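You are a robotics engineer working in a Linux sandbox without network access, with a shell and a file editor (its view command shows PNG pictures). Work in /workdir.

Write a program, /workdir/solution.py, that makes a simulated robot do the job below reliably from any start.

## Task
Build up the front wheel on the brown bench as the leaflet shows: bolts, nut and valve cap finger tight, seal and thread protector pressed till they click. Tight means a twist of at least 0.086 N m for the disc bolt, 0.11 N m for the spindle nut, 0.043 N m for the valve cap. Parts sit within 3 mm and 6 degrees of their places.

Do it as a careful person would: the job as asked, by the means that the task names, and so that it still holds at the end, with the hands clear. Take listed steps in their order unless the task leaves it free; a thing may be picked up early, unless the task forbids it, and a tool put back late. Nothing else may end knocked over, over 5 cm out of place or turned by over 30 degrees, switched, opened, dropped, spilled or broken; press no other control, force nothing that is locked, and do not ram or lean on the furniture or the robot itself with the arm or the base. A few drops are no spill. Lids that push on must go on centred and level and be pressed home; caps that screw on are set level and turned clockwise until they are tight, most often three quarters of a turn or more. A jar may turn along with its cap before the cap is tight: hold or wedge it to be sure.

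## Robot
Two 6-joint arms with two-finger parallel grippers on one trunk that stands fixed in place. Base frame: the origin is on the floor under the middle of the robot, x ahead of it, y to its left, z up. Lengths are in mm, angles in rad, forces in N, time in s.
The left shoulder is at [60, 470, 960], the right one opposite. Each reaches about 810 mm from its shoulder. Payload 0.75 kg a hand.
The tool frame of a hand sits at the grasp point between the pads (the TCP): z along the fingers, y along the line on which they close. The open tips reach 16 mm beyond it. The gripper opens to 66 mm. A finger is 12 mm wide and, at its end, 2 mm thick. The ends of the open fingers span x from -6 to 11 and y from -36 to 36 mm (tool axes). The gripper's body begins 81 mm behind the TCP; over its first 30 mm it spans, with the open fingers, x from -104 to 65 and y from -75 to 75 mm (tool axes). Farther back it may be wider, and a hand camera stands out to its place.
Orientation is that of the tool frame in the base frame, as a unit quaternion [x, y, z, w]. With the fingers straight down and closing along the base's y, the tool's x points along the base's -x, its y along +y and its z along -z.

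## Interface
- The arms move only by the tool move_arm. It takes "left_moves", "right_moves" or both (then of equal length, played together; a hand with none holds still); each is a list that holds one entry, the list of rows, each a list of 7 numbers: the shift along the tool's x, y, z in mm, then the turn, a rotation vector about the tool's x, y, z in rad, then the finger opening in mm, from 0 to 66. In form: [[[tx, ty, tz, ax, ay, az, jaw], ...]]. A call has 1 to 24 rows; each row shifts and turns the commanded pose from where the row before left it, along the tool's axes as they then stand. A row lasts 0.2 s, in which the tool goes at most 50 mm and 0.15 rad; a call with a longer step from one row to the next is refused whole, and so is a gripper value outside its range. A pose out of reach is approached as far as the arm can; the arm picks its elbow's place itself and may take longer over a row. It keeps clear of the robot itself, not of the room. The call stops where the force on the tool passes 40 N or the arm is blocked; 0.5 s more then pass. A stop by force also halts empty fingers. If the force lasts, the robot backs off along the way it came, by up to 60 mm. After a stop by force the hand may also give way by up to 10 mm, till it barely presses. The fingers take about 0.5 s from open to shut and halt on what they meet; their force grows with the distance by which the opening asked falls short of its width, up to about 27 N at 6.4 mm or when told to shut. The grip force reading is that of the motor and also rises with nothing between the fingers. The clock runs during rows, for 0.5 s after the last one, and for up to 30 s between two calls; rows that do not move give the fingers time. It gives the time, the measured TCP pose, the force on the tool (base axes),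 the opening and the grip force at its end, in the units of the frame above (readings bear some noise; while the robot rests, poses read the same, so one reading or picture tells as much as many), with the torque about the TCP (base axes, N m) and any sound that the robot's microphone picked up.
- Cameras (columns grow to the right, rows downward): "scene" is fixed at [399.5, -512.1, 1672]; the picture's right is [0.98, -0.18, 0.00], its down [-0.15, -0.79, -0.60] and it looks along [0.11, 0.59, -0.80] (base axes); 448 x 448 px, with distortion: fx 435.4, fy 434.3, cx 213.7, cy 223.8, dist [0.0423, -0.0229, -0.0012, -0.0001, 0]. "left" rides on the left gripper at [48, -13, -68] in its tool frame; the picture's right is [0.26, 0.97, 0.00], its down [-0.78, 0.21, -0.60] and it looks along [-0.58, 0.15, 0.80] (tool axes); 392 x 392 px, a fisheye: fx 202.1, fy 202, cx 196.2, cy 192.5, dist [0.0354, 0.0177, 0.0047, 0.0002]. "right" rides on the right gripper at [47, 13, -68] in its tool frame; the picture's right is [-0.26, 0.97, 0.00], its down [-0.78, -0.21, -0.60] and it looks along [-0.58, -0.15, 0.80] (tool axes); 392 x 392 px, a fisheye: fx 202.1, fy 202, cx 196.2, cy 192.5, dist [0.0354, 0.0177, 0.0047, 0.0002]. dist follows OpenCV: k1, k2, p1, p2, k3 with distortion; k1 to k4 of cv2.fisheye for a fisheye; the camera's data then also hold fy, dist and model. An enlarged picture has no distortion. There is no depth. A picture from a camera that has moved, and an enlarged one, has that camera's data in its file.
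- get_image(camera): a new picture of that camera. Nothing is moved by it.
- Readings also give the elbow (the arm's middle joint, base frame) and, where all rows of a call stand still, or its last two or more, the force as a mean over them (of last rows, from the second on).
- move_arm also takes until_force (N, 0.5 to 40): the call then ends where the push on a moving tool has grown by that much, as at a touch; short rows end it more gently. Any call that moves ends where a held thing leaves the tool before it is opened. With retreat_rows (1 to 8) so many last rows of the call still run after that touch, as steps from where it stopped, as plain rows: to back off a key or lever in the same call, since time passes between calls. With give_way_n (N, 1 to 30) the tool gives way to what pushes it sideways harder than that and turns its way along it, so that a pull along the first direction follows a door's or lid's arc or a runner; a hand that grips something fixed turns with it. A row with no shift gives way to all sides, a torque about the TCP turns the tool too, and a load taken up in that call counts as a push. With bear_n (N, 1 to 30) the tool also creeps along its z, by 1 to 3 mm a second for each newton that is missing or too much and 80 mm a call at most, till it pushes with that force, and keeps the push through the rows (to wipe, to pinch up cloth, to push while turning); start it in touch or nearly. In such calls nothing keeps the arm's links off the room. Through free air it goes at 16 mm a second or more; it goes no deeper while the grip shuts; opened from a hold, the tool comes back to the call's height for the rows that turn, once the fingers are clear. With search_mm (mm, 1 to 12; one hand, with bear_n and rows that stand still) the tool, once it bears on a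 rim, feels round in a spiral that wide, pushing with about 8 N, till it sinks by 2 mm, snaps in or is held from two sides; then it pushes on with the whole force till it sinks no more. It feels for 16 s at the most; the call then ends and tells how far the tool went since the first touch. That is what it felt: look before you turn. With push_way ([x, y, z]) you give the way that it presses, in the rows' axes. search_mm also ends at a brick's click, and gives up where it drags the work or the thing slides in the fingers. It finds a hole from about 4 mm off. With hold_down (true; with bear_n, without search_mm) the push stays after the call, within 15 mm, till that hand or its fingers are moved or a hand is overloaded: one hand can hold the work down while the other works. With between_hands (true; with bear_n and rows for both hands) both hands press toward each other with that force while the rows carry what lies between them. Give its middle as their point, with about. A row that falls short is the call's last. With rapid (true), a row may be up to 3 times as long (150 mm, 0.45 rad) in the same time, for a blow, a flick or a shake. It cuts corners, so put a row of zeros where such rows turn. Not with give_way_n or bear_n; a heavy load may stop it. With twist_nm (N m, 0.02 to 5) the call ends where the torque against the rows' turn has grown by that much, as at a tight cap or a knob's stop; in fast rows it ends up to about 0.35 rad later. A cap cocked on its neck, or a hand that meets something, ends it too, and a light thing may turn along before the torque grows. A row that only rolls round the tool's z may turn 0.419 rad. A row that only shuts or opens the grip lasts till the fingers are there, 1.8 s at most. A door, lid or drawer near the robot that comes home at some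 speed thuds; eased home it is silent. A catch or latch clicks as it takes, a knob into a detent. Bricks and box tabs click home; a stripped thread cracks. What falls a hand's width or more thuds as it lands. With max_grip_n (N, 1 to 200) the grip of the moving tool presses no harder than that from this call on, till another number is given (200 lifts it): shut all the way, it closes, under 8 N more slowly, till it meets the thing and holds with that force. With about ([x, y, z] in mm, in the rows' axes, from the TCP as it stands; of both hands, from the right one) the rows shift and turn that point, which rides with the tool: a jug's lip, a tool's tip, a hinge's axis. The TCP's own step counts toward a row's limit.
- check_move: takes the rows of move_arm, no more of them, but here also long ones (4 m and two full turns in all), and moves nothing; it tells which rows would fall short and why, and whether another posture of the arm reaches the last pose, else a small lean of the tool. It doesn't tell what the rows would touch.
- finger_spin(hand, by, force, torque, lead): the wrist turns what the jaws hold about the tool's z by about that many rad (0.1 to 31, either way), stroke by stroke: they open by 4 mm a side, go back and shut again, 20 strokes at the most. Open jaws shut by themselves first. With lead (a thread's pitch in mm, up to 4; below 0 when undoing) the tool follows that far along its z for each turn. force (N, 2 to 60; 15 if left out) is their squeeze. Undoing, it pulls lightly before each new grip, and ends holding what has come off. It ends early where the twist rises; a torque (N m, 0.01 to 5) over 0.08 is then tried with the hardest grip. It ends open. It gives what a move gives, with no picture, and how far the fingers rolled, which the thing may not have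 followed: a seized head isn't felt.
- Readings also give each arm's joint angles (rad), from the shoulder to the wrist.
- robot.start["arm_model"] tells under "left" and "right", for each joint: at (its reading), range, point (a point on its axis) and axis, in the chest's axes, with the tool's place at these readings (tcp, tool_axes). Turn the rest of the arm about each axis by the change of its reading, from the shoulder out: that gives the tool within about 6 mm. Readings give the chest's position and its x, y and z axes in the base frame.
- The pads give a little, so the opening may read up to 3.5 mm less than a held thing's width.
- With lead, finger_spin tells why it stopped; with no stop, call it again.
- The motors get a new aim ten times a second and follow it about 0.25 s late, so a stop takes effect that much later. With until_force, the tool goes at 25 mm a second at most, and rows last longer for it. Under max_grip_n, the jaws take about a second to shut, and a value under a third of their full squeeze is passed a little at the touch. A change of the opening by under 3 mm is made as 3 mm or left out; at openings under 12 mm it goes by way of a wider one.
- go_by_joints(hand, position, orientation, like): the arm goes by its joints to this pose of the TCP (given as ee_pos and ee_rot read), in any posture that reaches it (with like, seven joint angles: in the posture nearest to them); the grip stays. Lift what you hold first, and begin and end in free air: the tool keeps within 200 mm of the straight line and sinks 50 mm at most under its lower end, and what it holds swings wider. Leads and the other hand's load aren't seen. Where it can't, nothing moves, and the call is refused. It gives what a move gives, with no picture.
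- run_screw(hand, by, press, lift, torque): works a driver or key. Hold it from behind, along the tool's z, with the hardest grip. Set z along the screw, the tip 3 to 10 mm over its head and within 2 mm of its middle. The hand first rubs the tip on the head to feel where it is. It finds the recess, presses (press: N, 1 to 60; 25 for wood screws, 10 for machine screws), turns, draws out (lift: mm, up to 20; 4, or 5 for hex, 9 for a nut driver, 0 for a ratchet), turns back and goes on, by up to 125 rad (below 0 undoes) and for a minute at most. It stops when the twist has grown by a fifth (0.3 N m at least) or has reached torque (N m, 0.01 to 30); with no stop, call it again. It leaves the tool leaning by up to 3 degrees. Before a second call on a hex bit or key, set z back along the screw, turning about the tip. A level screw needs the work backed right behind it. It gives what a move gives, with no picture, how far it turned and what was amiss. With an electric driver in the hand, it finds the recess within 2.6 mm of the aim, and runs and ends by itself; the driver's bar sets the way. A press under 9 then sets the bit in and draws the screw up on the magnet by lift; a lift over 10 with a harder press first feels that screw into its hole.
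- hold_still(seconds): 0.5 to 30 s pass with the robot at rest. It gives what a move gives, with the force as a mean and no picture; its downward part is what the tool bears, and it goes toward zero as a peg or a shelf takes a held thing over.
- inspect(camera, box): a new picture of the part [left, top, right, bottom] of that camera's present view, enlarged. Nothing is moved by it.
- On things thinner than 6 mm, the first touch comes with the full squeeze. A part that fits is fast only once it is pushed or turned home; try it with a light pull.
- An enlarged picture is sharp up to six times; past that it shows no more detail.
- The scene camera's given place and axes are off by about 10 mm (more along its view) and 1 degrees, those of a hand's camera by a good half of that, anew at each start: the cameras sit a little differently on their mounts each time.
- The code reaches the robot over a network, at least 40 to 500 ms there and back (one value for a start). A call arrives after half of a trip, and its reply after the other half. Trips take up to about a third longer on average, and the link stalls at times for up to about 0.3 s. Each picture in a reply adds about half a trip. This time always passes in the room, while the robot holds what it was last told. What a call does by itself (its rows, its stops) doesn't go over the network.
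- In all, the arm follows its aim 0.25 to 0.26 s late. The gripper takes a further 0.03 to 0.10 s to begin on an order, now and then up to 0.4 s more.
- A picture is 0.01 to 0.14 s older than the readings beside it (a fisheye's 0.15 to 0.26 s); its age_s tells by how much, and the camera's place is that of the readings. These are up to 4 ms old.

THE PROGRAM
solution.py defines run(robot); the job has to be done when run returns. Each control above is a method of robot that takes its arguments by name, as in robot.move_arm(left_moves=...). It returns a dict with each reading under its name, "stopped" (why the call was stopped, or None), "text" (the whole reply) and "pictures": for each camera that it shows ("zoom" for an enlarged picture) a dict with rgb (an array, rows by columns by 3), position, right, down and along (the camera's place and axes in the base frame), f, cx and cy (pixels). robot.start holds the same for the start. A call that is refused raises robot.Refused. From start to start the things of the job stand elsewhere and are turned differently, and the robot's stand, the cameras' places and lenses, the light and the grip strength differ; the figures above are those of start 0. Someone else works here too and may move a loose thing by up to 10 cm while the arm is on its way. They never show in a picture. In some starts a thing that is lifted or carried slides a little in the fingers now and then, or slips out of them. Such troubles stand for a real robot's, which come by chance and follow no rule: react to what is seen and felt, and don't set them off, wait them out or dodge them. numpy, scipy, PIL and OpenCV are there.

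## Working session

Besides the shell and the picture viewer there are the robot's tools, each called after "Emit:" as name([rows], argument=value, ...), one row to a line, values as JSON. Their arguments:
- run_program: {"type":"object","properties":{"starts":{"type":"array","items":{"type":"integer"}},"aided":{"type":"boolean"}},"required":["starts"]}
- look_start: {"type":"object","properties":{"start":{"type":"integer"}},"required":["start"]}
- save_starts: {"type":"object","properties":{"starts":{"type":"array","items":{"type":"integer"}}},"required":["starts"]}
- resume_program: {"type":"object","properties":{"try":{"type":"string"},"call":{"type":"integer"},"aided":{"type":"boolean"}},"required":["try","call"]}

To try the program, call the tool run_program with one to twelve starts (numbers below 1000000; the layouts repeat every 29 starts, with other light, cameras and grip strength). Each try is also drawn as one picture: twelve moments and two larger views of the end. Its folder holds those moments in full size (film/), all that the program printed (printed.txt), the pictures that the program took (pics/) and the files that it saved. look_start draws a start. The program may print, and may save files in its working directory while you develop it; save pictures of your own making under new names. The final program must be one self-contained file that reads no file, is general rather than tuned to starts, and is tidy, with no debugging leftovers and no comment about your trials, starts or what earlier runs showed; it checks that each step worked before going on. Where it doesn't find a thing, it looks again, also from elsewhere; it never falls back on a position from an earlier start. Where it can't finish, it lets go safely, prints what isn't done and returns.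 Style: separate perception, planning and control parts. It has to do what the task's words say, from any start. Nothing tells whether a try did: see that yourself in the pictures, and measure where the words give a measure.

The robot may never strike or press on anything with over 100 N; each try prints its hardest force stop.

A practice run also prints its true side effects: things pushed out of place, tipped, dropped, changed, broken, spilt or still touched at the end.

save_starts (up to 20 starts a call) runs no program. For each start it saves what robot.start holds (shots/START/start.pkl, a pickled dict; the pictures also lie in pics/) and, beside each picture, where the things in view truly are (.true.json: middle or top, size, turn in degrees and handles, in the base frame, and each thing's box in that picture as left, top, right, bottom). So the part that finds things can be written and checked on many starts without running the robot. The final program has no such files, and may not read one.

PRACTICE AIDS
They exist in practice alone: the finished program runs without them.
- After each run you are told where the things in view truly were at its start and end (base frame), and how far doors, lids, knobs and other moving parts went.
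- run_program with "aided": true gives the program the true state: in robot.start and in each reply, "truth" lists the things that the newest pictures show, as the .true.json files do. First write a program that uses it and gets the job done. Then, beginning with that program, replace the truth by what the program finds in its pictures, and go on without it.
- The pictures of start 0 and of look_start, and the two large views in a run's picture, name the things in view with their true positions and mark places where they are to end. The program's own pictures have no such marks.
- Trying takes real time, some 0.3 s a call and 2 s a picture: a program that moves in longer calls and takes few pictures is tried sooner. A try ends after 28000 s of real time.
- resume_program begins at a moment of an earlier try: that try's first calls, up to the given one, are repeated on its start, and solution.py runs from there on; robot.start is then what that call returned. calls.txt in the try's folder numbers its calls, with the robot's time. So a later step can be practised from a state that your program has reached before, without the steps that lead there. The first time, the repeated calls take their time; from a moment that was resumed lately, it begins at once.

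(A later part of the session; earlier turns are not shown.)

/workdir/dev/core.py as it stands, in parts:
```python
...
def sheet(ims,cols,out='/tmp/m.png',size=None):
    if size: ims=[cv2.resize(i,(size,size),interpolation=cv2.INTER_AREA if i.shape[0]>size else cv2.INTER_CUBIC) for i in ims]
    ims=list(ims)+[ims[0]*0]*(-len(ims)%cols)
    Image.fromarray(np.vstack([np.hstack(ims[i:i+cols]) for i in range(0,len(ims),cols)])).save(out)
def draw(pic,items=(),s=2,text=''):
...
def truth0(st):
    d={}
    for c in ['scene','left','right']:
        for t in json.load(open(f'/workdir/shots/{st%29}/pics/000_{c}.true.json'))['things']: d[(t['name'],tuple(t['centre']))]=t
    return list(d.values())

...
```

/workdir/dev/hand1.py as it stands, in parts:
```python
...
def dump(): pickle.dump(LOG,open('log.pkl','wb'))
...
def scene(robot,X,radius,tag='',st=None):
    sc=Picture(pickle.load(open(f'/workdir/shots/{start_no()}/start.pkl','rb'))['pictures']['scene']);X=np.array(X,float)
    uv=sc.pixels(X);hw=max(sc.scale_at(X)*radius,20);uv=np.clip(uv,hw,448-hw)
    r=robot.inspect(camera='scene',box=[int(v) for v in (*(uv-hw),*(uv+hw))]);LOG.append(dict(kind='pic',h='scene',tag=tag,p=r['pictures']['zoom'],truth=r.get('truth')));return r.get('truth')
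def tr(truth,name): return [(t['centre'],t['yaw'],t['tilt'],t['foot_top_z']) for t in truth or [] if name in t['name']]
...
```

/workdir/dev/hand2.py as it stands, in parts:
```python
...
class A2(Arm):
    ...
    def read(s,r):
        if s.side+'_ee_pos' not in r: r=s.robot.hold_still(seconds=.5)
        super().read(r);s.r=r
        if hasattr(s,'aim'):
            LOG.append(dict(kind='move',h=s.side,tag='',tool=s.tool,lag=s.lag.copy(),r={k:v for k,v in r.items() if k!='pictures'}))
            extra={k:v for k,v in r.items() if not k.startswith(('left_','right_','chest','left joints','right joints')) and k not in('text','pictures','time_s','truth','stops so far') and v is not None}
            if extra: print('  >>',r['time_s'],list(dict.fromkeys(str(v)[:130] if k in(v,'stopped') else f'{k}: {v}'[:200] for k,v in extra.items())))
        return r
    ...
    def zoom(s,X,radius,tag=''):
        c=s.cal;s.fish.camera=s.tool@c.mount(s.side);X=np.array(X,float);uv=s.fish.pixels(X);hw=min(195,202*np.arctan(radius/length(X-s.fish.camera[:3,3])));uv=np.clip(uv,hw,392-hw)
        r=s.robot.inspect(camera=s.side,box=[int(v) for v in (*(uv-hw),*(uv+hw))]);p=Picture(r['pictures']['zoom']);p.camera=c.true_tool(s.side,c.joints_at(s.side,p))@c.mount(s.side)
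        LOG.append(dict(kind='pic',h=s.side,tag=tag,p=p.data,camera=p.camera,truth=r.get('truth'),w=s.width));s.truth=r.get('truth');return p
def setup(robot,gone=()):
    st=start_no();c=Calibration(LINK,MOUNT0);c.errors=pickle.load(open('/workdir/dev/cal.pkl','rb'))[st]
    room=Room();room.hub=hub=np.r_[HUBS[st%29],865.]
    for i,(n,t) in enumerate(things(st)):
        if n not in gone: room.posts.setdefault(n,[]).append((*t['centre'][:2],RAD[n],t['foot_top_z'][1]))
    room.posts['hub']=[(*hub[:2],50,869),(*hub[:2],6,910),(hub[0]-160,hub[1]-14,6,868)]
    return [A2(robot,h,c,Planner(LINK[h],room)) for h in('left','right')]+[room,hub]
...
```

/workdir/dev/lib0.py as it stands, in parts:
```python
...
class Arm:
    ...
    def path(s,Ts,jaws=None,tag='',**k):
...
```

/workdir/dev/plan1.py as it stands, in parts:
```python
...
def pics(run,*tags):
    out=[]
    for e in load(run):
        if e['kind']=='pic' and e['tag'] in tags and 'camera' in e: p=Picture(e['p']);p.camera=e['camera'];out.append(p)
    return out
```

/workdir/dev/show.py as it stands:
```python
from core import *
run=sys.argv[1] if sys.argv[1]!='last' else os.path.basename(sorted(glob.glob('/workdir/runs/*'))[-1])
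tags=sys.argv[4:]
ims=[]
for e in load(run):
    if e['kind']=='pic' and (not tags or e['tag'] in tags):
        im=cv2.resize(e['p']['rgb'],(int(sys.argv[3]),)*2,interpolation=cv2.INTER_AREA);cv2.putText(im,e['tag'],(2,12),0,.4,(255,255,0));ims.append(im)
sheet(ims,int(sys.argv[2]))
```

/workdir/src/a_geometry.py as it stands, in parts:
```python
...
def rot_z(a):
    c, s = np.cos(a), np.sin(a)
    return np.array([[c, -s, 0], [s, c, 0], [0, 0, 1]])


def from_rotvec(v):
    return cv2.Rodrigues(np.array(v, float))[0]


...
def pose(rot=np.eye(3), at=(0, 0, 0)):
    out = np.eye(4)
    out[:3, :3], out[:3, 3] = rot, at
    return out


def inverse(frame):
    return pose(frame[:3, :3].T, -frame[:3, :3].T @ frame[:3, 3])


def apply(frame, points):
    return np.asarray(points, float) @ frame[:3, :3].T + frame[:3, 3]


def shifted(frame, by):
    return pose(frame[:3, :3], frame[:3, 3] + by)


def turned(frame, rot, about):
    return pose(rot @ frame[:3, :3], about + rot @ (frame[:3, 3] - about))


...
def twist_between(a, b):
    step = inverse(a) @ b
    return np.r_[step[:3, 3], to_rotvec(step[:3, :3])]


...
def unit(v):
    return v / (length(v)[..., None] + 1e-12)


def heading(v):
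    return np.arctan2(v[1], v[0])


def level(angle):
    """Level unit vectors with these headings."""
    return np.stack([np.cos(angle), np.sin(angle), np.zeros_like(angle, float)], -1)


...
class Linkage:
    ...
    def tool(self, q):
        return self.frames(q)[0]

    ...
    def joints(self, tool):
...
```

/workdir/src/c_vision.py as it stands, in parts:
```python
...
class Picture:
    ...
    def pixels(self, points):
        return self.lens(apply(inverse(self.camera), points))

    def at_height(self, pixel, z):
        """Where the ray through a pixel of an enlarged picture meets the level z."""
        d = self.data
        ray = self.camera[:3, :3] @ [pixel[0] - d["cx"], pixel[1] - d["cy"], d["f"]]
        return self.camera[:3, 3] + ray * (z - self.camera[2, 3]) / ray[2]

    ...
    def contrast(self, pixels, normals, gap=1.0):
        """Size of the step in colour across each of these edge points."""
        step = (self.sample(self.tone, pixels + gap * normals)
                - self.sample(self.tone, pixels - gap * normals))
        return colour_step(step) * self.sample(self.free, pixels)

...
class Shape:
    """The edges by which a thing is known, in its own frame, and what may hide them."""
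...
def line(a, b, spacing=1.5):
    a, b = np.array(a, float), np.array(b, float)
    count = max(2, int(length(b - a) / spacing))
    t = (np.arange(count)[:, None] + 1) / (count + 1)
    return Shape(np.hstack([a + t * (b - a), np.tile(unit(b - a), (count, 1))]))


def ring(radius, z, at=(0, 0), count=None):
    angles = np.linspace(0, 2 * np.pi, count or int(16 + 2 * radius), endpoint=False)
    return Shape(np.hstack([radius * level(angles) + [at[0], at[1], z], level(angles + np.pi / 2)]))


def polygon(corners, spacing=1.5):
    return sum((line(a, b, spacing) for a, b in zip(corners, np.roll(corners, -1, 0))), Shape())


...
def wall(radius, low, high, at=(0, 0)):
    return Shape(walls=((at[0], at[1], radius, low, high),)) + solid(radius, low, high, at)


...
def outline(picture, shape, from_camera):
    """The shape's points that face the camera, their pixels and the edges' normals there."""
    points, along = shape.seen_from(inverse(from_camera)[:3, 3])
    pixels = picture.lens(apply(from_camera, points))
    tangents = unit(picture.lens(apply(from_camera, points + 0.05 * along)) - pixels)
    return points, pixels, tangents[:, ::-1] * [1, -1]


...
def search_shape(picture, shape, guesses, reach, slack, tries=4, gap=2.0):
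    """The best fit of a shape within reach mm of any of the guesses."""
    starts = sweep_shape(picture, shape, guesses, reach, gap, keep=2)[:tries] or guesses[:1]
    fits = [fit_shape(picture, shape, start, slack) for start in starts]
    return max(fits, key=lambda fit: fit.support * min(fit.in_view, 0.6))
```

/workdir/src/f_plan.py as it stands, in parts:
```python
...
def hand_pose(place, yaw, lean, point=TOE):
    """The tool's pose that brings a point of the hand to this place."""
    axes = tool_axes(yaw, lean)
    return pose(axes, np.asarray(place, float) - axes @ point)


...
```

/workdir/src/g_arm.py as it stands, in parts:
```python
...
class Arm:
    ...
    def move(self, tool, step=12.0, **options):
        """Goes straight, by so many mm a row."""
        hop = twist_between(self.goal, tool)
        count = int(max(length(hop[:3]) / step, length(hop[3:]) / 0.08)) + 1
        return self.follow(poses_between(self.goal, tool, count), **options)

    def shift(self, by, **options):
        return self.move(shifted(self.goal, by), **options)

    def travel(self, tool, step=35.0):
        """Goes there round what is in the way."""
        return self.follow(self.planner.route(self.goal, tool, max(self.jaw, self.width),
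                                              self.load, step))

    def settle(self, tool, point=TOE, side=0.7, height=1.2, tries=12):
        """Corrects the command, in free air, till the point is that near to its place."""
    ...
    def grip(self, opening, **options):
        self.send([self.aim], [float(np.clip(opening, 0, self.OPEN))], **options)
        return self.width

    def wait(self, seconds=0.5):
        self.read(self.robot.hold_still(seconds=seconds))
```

View /tmp/m.png

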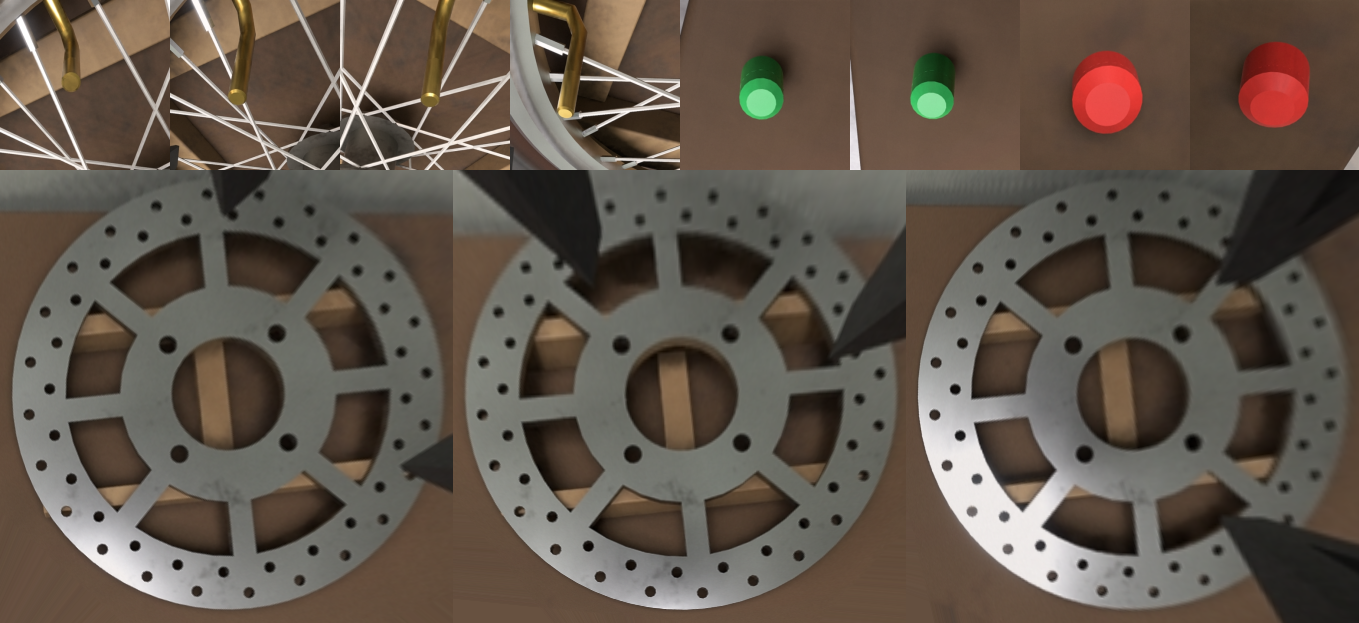

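```bash
cd /workdir/dev && cat > meas1.py <<'E'
from hand2 import *
from scipy.optimize import minimize
r='024_start8'
def arc(radius,a,b,z=0,n=6):
    t=np.linspace(a,b,n);return Shape(np.hstack([radius*level(t)+z*UP,level(t+np.pi/2)]))
def disc(v):
    s=ring(v[0],0,count=48)+ring(v[4],0,count=64)
    for h in BOLT_HOLES: s+=ring(v[5],0,h,12)
    for a in np.arange(8)*45*DEG:
        s+=arc(v[1],a+10*DEG,a+35*DEG)+arc(v[2],a+8*DEG,a+37*DEG)
        for sd in(-1,1): s+=line(rot_z(a)@[57,sd*v[3],0],rot_z(a)@[80,sd*v[3],0],4)
    return s
def score(ps,shape,Ps):
    t=0
    for p,P in zip(ps,Ps):
        _,uv,n=outline(p,shape,inverse(p.camera)@P);t+=np.sqrt(p.contrast(uv,n,.7)).mean()
    return -t
v=np.array([28.7,54.5,82,6,110,4.5]);ps=pics(r,'disc')
for it in range(2):
    fs=[search_shape(p,disc(v),[pose(rot_z(6*DEG),[373,676,759.5])],4,[3,3,.3,.003,.003,.05]) for p in ps]
    for j in range(6):
        g=np.arange(-1.5,1.5,.05);v[j]+=g[np.argmin([score(ps,disc(v+d*np.eye(6)[j]),[f.pose for f in fs]) for d in g])]
    print(v,[(f.support.round(2),f.pose[:3,3],(heading(f.pose[:3,0])/DEG).round(1)) for f in fs])
ps=pics(r,'valve');uvs=[(71,82),(67,97),(90,100),(56,113)];A=np.zeros((3,3));b=np.zeros(3)
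for p,uv in zip(ps,uvs):
    o=p.camera[:3,3];d=unit(p.at_height((np.array(uv)+.5)*p.size/170-.5,800)-o);M=np.eye(3)-np.outer(d,d);A+=M;b+=M@o
X=np.linalg.solve(A,b);print('valve',X-[555,230,0])
ims=[]
def tune(ps,mk,v,X,free_z):
    f=lambda u:score(ps,mk(u[3:]),[pose(at=[u[0],u[1],u[2] if free_z else X[2]])]*len(ps))
    u=np.r_[X,v]
    for k in range(3): u=minimize(f,u,method='Nelder-Mead',options=dict(initial_simplex=np.vstack([u,u+.5*np.eye(len(u))]))).x
    print(u)
    for p in ps:
        im=draw(p,[(mk(u[3:]),pose(at=[u[0],u[1],u[2] if free_z else X[2]]))],2);c=(p.pixels(u[:3]+[0,0,-5 if free_z else 8])*2).astype(int).clip(170,p.size*2-170);ims.append(im[c[1]-170:c[1]+170,c[0]-170:c[0]+170])
tune(ps,lambda v:ring(v[0],0)+wall(v[1],-28,-1),[3,3.8],X,True)
mk=lambda v:ring(v[0],v[3])+ring(v[1],v[2])+wall(v[1],0,v[2])+ring(v[1],0)
tune(pics(r,'cap'),mk,[4,6,12,15],np.array([245,95,740.]),False)
tune(pics(r,'prot'),mk,[6,9.5,12,16],np.array([256,509,740.]),False)
sheet(ims,8,size=170)
print([x['yaw'] for st in range(29) for x in truth0(st) if x['name']=='brake disc'])
E
python3 meas1.py
```

```text
[ 28.65  54.85  82.55   5.95 109.85   4.25] [(np.float64(0.91), array([373.91, 677.51, 759.36]), np.float64(6.0)), (np.float64(0.87), array([374.07, 677.45, 759.31]), np.float64(6.0)), (np.float64(0.93), array([373.54, 677.31, 759.16]), np.float64(6.0))]
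[ 28.65  54.9   82.5    5.95 109.85   4.2 ] [(np.float64(0.96), array([373.87, 677.48, 759.38]), np.float64(6.1)), (np.float64(0.93), array([374.07, 677.38, 759.34]), np.float64(6.0)), (np.float64(0.96), array([373.62, 677.34, 759.12]), np.float64(6.0))]
valve [-171.33  -14.87  876.73]
[383.51 215.01 877.35   2.99   3.81]
[244.17  94.13 741.49   4.04   6.03  13.18  15.19]
[255.69 511.   741.06   6.     9.61  11.62  14.71]
[-96.0, -67.0, -77.0, -66.0, -96.0, -76.0, -84.0, -70.0, -84.0, -107.0, -108.0, -65.0, -64.0, -94.0, -85.0, -93.0, -87.0, -94.0, -104.0, -95.0, -96.0, -71.0, -64.0, -104.0, -93.0, -81.0, -76.0, -99.0, -101.0]
```

View /tmp/m.png

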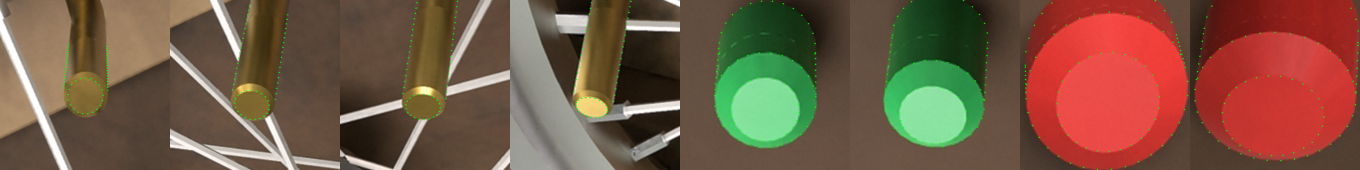

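```bash
cd /workdir
python3 - <<'E'
s=open('src/c_vision.py').read()
s=s.replace('''def polygon(corners''','''def arc(radius, start, end, count=6):
    angles = np.linspace(start, end, count)
    return Shape(np.hstack([radius * level(angles), level(angles + np.pi / 2)]))


def polygon(corners''')
open('src/c_vision.py','w').write(s)
E
cat > src/c_wshapes.py <<'E'
def disc_shape():
    """The disc's upper face."""
    shape = ring(28.65, 0, count=48) + ring(109.85, 0, count=48)
    for hole in BOLT_HOLES:
        shape += ring(4.2, 0, hole, 12)
    for spoke in np.arange(8) * 45 * DEG:
        shape += arc(54.9, spoke + 10 * DEG, spoke + 35 * DEG)
        shape += arc(82.5, spoke + 8 * DEG, spoke + 37 * DEG)
        for side in (-5.95, 5.95):
            shape += line(rot_z(spoke) @ [57, side, 0], rot_z(spoke) @ [80, side, 0], 4)
    return shape


DISC_SHAPE = disc_shape()


E
tail -1 runs/024_start8/calls.txt
cat > solution.py <<'E'
import sys; sys.path.insert(0,'/workdir/dev')
from hand2 import *
def run(robot):
    L,R,room,hub=setup(robot,['tube','bearing','seal'])
    D=pose(rot_z(6*DEG),[373.8,677.4,759.5]);G=np.array([3.4,0,11.5]);a=-16.5*DEG
    T=hand_pose(D[:3,3]+41.6*level(a)-1.75*UP,a+np.pi/2,15*DEG,G);print(L.linkage.joints(T))
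    L.jaw=38;L.travel(shifted(T,25*UP));print(L.settle(shifted(T,10*UP),G));L.move(T,step=4);print(L.settle(T,G,1,1,4));L.wait();print(L.force)
    print(L.grip(0));held=inverse(L.tool)@D
    def rep(tag):
        E=L.tool@held;p=L.zoom(E[:3,3],100,tag);f=search_shape(p,DISC_SHAPE,[E],4,[3,3,3,.1,.1,.05]);print(tag,L.width,L.force,L.torque,tr(L.truth,'brake'),round(f.support,2),twist_between(E,f.pose)/[1,1,1,DEG,DEG,DEG]);return f
    L.shift(30*UP,step=4);rep('up');L.wait(2);f=rep('up');scene(robot,L.at(),130,'up')
    del room.posts['disc'];L.load=apply(held,110*level(np.arange(12)*30*DEG)-15*UP)
    held=inverse(L.tool)@f.pose
    T=pose(rot_z(-np.pi/2),[555,230,930])@inverse(held);L.travel(T,step=20);f=rep('over');held=inverse(L.tool)@f.pose
    T=pose(rot_z(-np.pi/2),[555,230,885])@inverse(held);print(L.settle(T,held[:3,3]));f=rep('low');print(L.lag*1e3)
    L.move(shifted(T,-8*UP),step=3);rep('down');scene(robot,hub,130,'down');L.grip(34);rep('open');L.shift(80*UP);L.grip(66);L.zoom(hub,70,'after');print(tr(L.truth,'brake'))
    dump()
E
```

```text
341 484.9 s inspect
```

Emit:
resume_program(try="024_start8", call=340, aided=true)

```text
start 8: the program ran to its end; ended at 528 s after 31 calls; force stops 2, the hardest at 40 N; side effects: none; picture: runs/025_start8/film.png
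truly, at the start (base frame, mm): long distance tube middle [300.0, -269.0, 770.0], turned 74.0 degrees; ball bearing middle [439.0, -153.0, 746.0], turned 160.0 degrees; brake disc middle [373.0, 676.0, 758.0], turned -84.0 degrees; short collar middle [355.0, -80.0, 751.0], turned 10.0 degrees; spindle washer middle [302.0, -63.0, 755.0], turned -100.0 degrees; dust seal middle [308.0, -161.0, 744.0], turned -71.0 degrees; disc bolt middle [287.0, -224.0, 758.0], turned -89.0 degrees; disc bolt middle [327.0, -224.0, 758.0], turned -89.0 degrees; disc bolt middle [367.0, -223.0, 758.0], turned -89.0 degrees; disc bolt middle [407.0, -222.0, 758.0], turned -89.0 degrees; spindle nut middle [360.0, -39.0, 745.0], turned -104.0 degrees; thread protector middle [256.0, 509.0, 748.0], turned -107.0 degrees; valve cap middle [245.0, 95.0, 748.0], turned -94.0 degrees; washer peg middle [302.0, -63.0, 749.0], turned -100.0 degrees; bench wheel middle [555.0, 230.0, 826.0], turned -90.0 degrees; bolt block middle [347.0, -223.0, 750.0], turned -89.0 degrees
truly, at the end (base frame, mm): ball bearing middle [555.0, 230.0, 856.0], turned -78.0 degrees; brake disc middle [357.0, 674.0, 758.0], turned -85.0 degrees; short collar middle [355.0, -80.0, 751.0], turned 10.0 degrees; spindle washer middle [302.0, -63.0, 755.0], turned -100.0 degrees; dust seal middle [555.0, 230.0, 866.0], turned -56.0 degrees; disc bolt middle [287.0, -224.0, 758.0], turned -89.0 degrees; disc bolt middle [327.0, -224.0, 758.0], turned -89.0 degrees; disc bolt middle [367.0, -223.0, 758.0], turned -89.0 degrees; disc bolt middle [407.0, -222.0, 758.0], turned -89.0 degrees; spindle nut middle [360.0, -39.0, 745.0], turned -104.0 degrees; thread protector middle [256.0, 509.0, 748.0], turned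 -107.0 degrees; valve cap middle [245.0, 95.0, 748.0], turned -94.0 degrees; bolt block middle [347.0, -223.0, 750.0], turned -89.0 degrees; red plug middle [426.0, -378.0, 746.0], turned -90.0 degrees; red lead middle [329.0, -400.0, 743.0]; red plug middle [426.0, -424.0, 746.0], turned -90.0 degrees
[ 0.41  0.46  2.03  0.41  0.52 -1.22]
True
True
[-6.5 -3.   3.5]
25.5
up 25.2 [  0.2   1.  -15.3] [ 0.08 -0.28 -0.11] [([370.0, 675.0, 773.0], -85.0, 8, [753.0, 793.0])] 0.26 [ 0.66 -4.61 -0.69 -1.74 -0.56  1.16]
up 25.2 [  2.1   0.2 -15.1] [ 0.1  -0.27 -0.09] [([370.0, 675.0, 773.0], -85.0, 8, [753.0, 793.0])] 0.21 [ 1.05 -5.1  -0.36 -1.76 -0.49  1.14]
  >> 506.8 ['stopped in row 3 (left hand): the held thing left the tool; the commanded pose is now the measured one']
over 0.0 [3.9 1.9 1.2] [-0.08  0.19  0.1 ] [([357.0, 674.0, 758.0], -85.0, 0, [756.0, 759.0])] 0.16 [-5.13 -0.47 -0.51 -3.53 -0.87 -1.12]
  >> 513.2 ['stopped in row 22 (left hand): the force on the tool passed its limit at 40 N (the readings are from after the stop); the commande', 'stopped in row 22 (left hand): the force on the tool passed its limit at 40 N (the readings are from after the stop); the commanded pose is now the measured one']
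False
low 0.0 [3.6 1.1 1.5] [-0.07 -0.12  0.04] [([357.0, 674.0, 758.0], -85.0, 0, [756.0, 759.0])] 0.2 [ 2.15 -8.35 -2.85 -0.94  1.87  2.01]
[ -1.19 -10.76   7.12   4.55  -3.33  -5.66]
  >> 520.1 ['stopped in row 24 (left hand): the force on the tool passed its limit at 40 N (the readings are from after the stop); the commande', 'stopped in row 24 (left hand): the force on the tool passed its limit at 40 N (the readings are from after the stop); the commanded pose is now the measured one']
down 0.0 [ 4.2 -0.4  1.2] [-0.11 -0.17  0.02] [([357.0, 674.0, 758.0], -85.0, 0, [756.0, 759.0])] 0.18 [-0.11 -5.42 -1.53 -1.57 -1.2   0.14]
open 31.4 [-9.7  5.1 15.8] [-0.37  0.08 -0.27] [([357.0, 674.0, 758.0], -85.0, 0, [756.0, 759.0])] 0.15 [ 1.02 -0.83  0.67  0.62 -0.93 -1.43]
[([357.0, 674.0, 758.0], -85.0, 0, [756.0, 759.0])]
```

```bash
cd /workdir/dev && python3 show.py last 5 270
```

```text
(no output)
```

View /tmp/m.png

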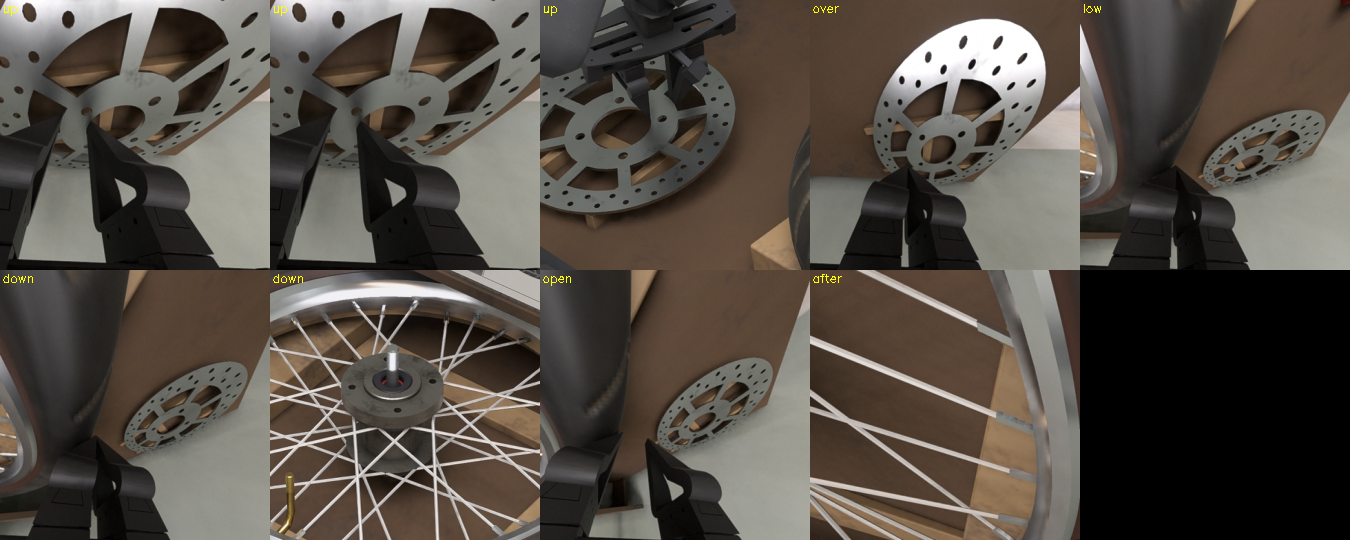

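```bash
cd /workdir && sed -i "s/list(dict.fromkeys(str(v)\[:130\] if k in(v,'stopped') else f'{k}: {v}'\[:200\] for k,v in extra.items()))/list(dict.fromkeys((str(v) if k in(v,'stopped') else f'{k}: {v}')[:150] for k,v in extra.items()))/" dev/hand2.py; cat > solution.py <<'E'
import sys; sys.path.insert(0,'/workdir/dev')
from hand2 import *
def run(robot):
    L,R,room,hub=setup(robot,['tube','bearing','seal'])
    D=pose(rot_z(6*DEG),[373.8,677.4,759.5]);first=True
    for tau,gz,lean in ((0,3,15),(15,7,15),(15,8.5,35)):
        G=np.array([3.4,0,gz]);a=heading(D[:3,0])-22.5*DEG;C=D[:3,3]+41.2*level(a)-1.75*UP
        T=turned(hand_pose(C,a+np.pi/2,lean*DEG,G),from_rotvec(-tau*DEG*level(a+np.pi/2)),C);print(L.linkage.joints(T),T[:3,2])
        back=-T[:3,2];L.jaw=33
        if first: L.travel(shifted(T,35*back));first=False
        L.settle(shifted(T,22*back),G);L.move(T,step=4);L.settle(T,G,1,1,3);print('in',L.at(G)-C,L.force)
        print(L.grip(0),L.r['left_grip_force']);held=inverse(L.tool)@D;lag=L.lag.copy()
        def rep(tag):
            E=L.tool@held;p=L.zoom(E[:3,3],100,tag);f=search_shape(p,DISC_SHAPE,[turned(E,from_rotvec(-t*DEG*level(a+np.pi/2)+u*DEG*level(a)),L.at(G)+8*level(a)) for t in range(-12,30,3) for u in(-8,-4,0,4,8)],3,[3,3,3,.1,.1,.05]);v=f.pose[:3,2];print(tag,L.width,L.force,tr(L.truth,'brake'),round(f.support,2),'tilt',v@level(a)/DEG,v@level(a+np.pi/2)/DEG);return f
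        if L.shift(55*UP,step=4,push=6*UP): break
        rep('up');L.wait(8);f=rep('up');scene(robot,L.at(),130,'up')
        L.move(shifted(T,2*UP),step=3);L.grip(33);L.shift(40*back);p=L.zoom(D[:3,3],100,'x');D=search_shape(p,DISC_SHAPE,[D],10,[3,3,.3,.003,.003,.1]).pose
    dump()
E
```

```text
(no output)
```

Emit:
resume_program(try="024_start8", call=340, aided=true)

```text
start 8: the program ran to its end; ended at 584 s after 52 calls; force stops 1, the hardest at 47 N; side effects: none; picture: runs/026_start8/film.png
truly, at the start (base frame, mm): long distance tube middle [300.0, -269.0, 770.0], turned 74.0 degrees; ball bearing middle [439.0, -153.0, 746.0], turned 160.0 degrees; brake disc middle [373.0, 676.0, 758.0], turned -84.0 degrees; short collar middle [355.0, -80.0, 751.0], turned 10.0 degrees; spindle washer middle [302.0, -63.0, 755.0], turned -100.0 degrees; dust seal middle [308.0, -161.0, 744.0], turned -71.0 degrees; disc bolt middle [287.0, -224.0, 758.0], turned -89.0 degrees; disc bolt middle [327.0, -224.0, 758.0], turned -89.0 degrees; disc bolt middle [367.0, -223.0, 758.0], turned -89.0 degrees; disc bolt middle [407.0, -222.0, 758.0], turned -89.0 degrees; spindle nut middle [360.0, -39.0, 745.0], turned -104.0 degrees; thread protector middle [256.0, 509.0, 748.0], turned -107.0 degrees; valve cap middle [245.0, 95.0, 748.0], turned -94.0 degrees; washer peg middle [302.0, -63.0, 749.0], turned -100.0 degrees; bench wheel middle [555.0, 230.0, 826.0], turned -90.0 degrees; bolt block middle [347.0, -223.0, 750.0], turned -89.0 degrees
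truly, at the end (base frame, mm): brake disc middle [359.0, 662.0, 758.0], turned -84.0 degrees; short collar middle [355.0, -80.0, 751.0], turned 10.0 degrees; spindle washer middle [302.0, -63.0, 755.0], turned -100.0 degrees; dust seal middle [555.0, 230.0, 866.0], turned -56.0 degrees; disc bolt middle [287.0, -224.0, 758.0], turned -89.0 degrees; disc bolt middle [327.0, -224.0, 758.0], turned -89.0 degrees; disc bolt middle [367.0, -223.0, 758.0], turned -89.0 degrees; disc bolt middle [407.0, -222.0, 758.0], turned -89.0 degrees; spindle nut middle [360.0, -39.0, 745.0], turned -104.0 degrees; thread protector middle [256.0, 509.0, 748.0], turned -107.0 degrees; valve cap middle [245.0, 95.0, 748.0], turned -94.0 degrees; disc rest middle [358.0, 648.0, 748.0], turned 8.0 degrees; bolt block middle [347.0, -223.0, 750.0], turned -89.0 degrees; red plug middle [426.0, -378.0, 746.0], turned -90.0 degrees; red lead middle [329.0, -400.0, 743.0]; red plug middle [426.0, -424.0, 746.0], turned -90.0 degrees
[ 0.41  0.49  2.02  0.43  0.5  -1.23] [ 0.07  0.25 -0.97]
in [-0.62  0.36 -0.2 ] [ 2.9  2.8 -1.1]
24.4 32.1
up 23.0 [  0.7   1.  -15.2] [([375.0, 674.0, 796.0], -89.0, 22, [736.0, 856.0])] 0.76 tilt -18.564211899099607 10.648366744023392
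up 23.0 [  1.9   0.8 -15.5] [([375.0, 674.0, 796.0], -89.0, 22, [736.0, 856.0])] 0.76 tilt -18.686868492321167 10.59685151694069
[ 0.52  0.42  2.19 -0.15  0.17 -0.59] [ 0.32  0.16 -0.93]
in [-0.54  0.68  0.16] [-4.5 -2.3 -2.4]
24.9 31.7
up 24.9 [  1.9   1.3 -17.2] [([374.0, 674.0, 810.0], -89.0, 1, [807.0, 813.0])] 0.57 tilt -0.19915288199658943 -0.20942865150998047
up 24.9 [  1.5   1.7 -16.3] [([374.0, 674.0, 810.0], -89.0, 1, [807.0, 813.0])] 0.56 tilt -0.24215698663597676 -0.28782186747585264
[0.36 0.44 2.37 2.3  0.38 3.12] [ 0.42  0.45 -0.79]
  >> 555.9 ['left hand out of reach, approached as far as the arm can: row 6 (row 6: joint 6 at its end (1 is at the shoulder); short by 5.0 mm and 0.017 rad)']
  >> 558.6 ['stopped (left hand): the force on the tool passed its limit at 47 N (the readings are from after the stop); the commanded pose is now the measured one']
  >> 559.5 ["left hand out of reach, approached as far as the arm can: row 1 (row 1: the arm can't take that pose from this posture; short by 13.0 mm and 0.087 rad"]
in [-17.8  -29.9   -5.17] [6.  1.4 0.5]
24.9 32.1
up 24.9 [  0.5  -0.3 -18.3] [([343.0, 640.0, 808.0], -84.0, 1, [804.0, 811.0])] 0.17 tilt 6.4598036331140145 7.784244314511747
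up 24.9 [  0.4   1.3 -18.3] [([343.0, 640.0, 808.0], -84.0, 1, [804.0, 811.0])] 0.16 tilt 3.8067720776075866 2.2567094762771704
```

```bash
cd /workdir/dev && python3 show.py last 9 150 up
```

```text
(no output)
```

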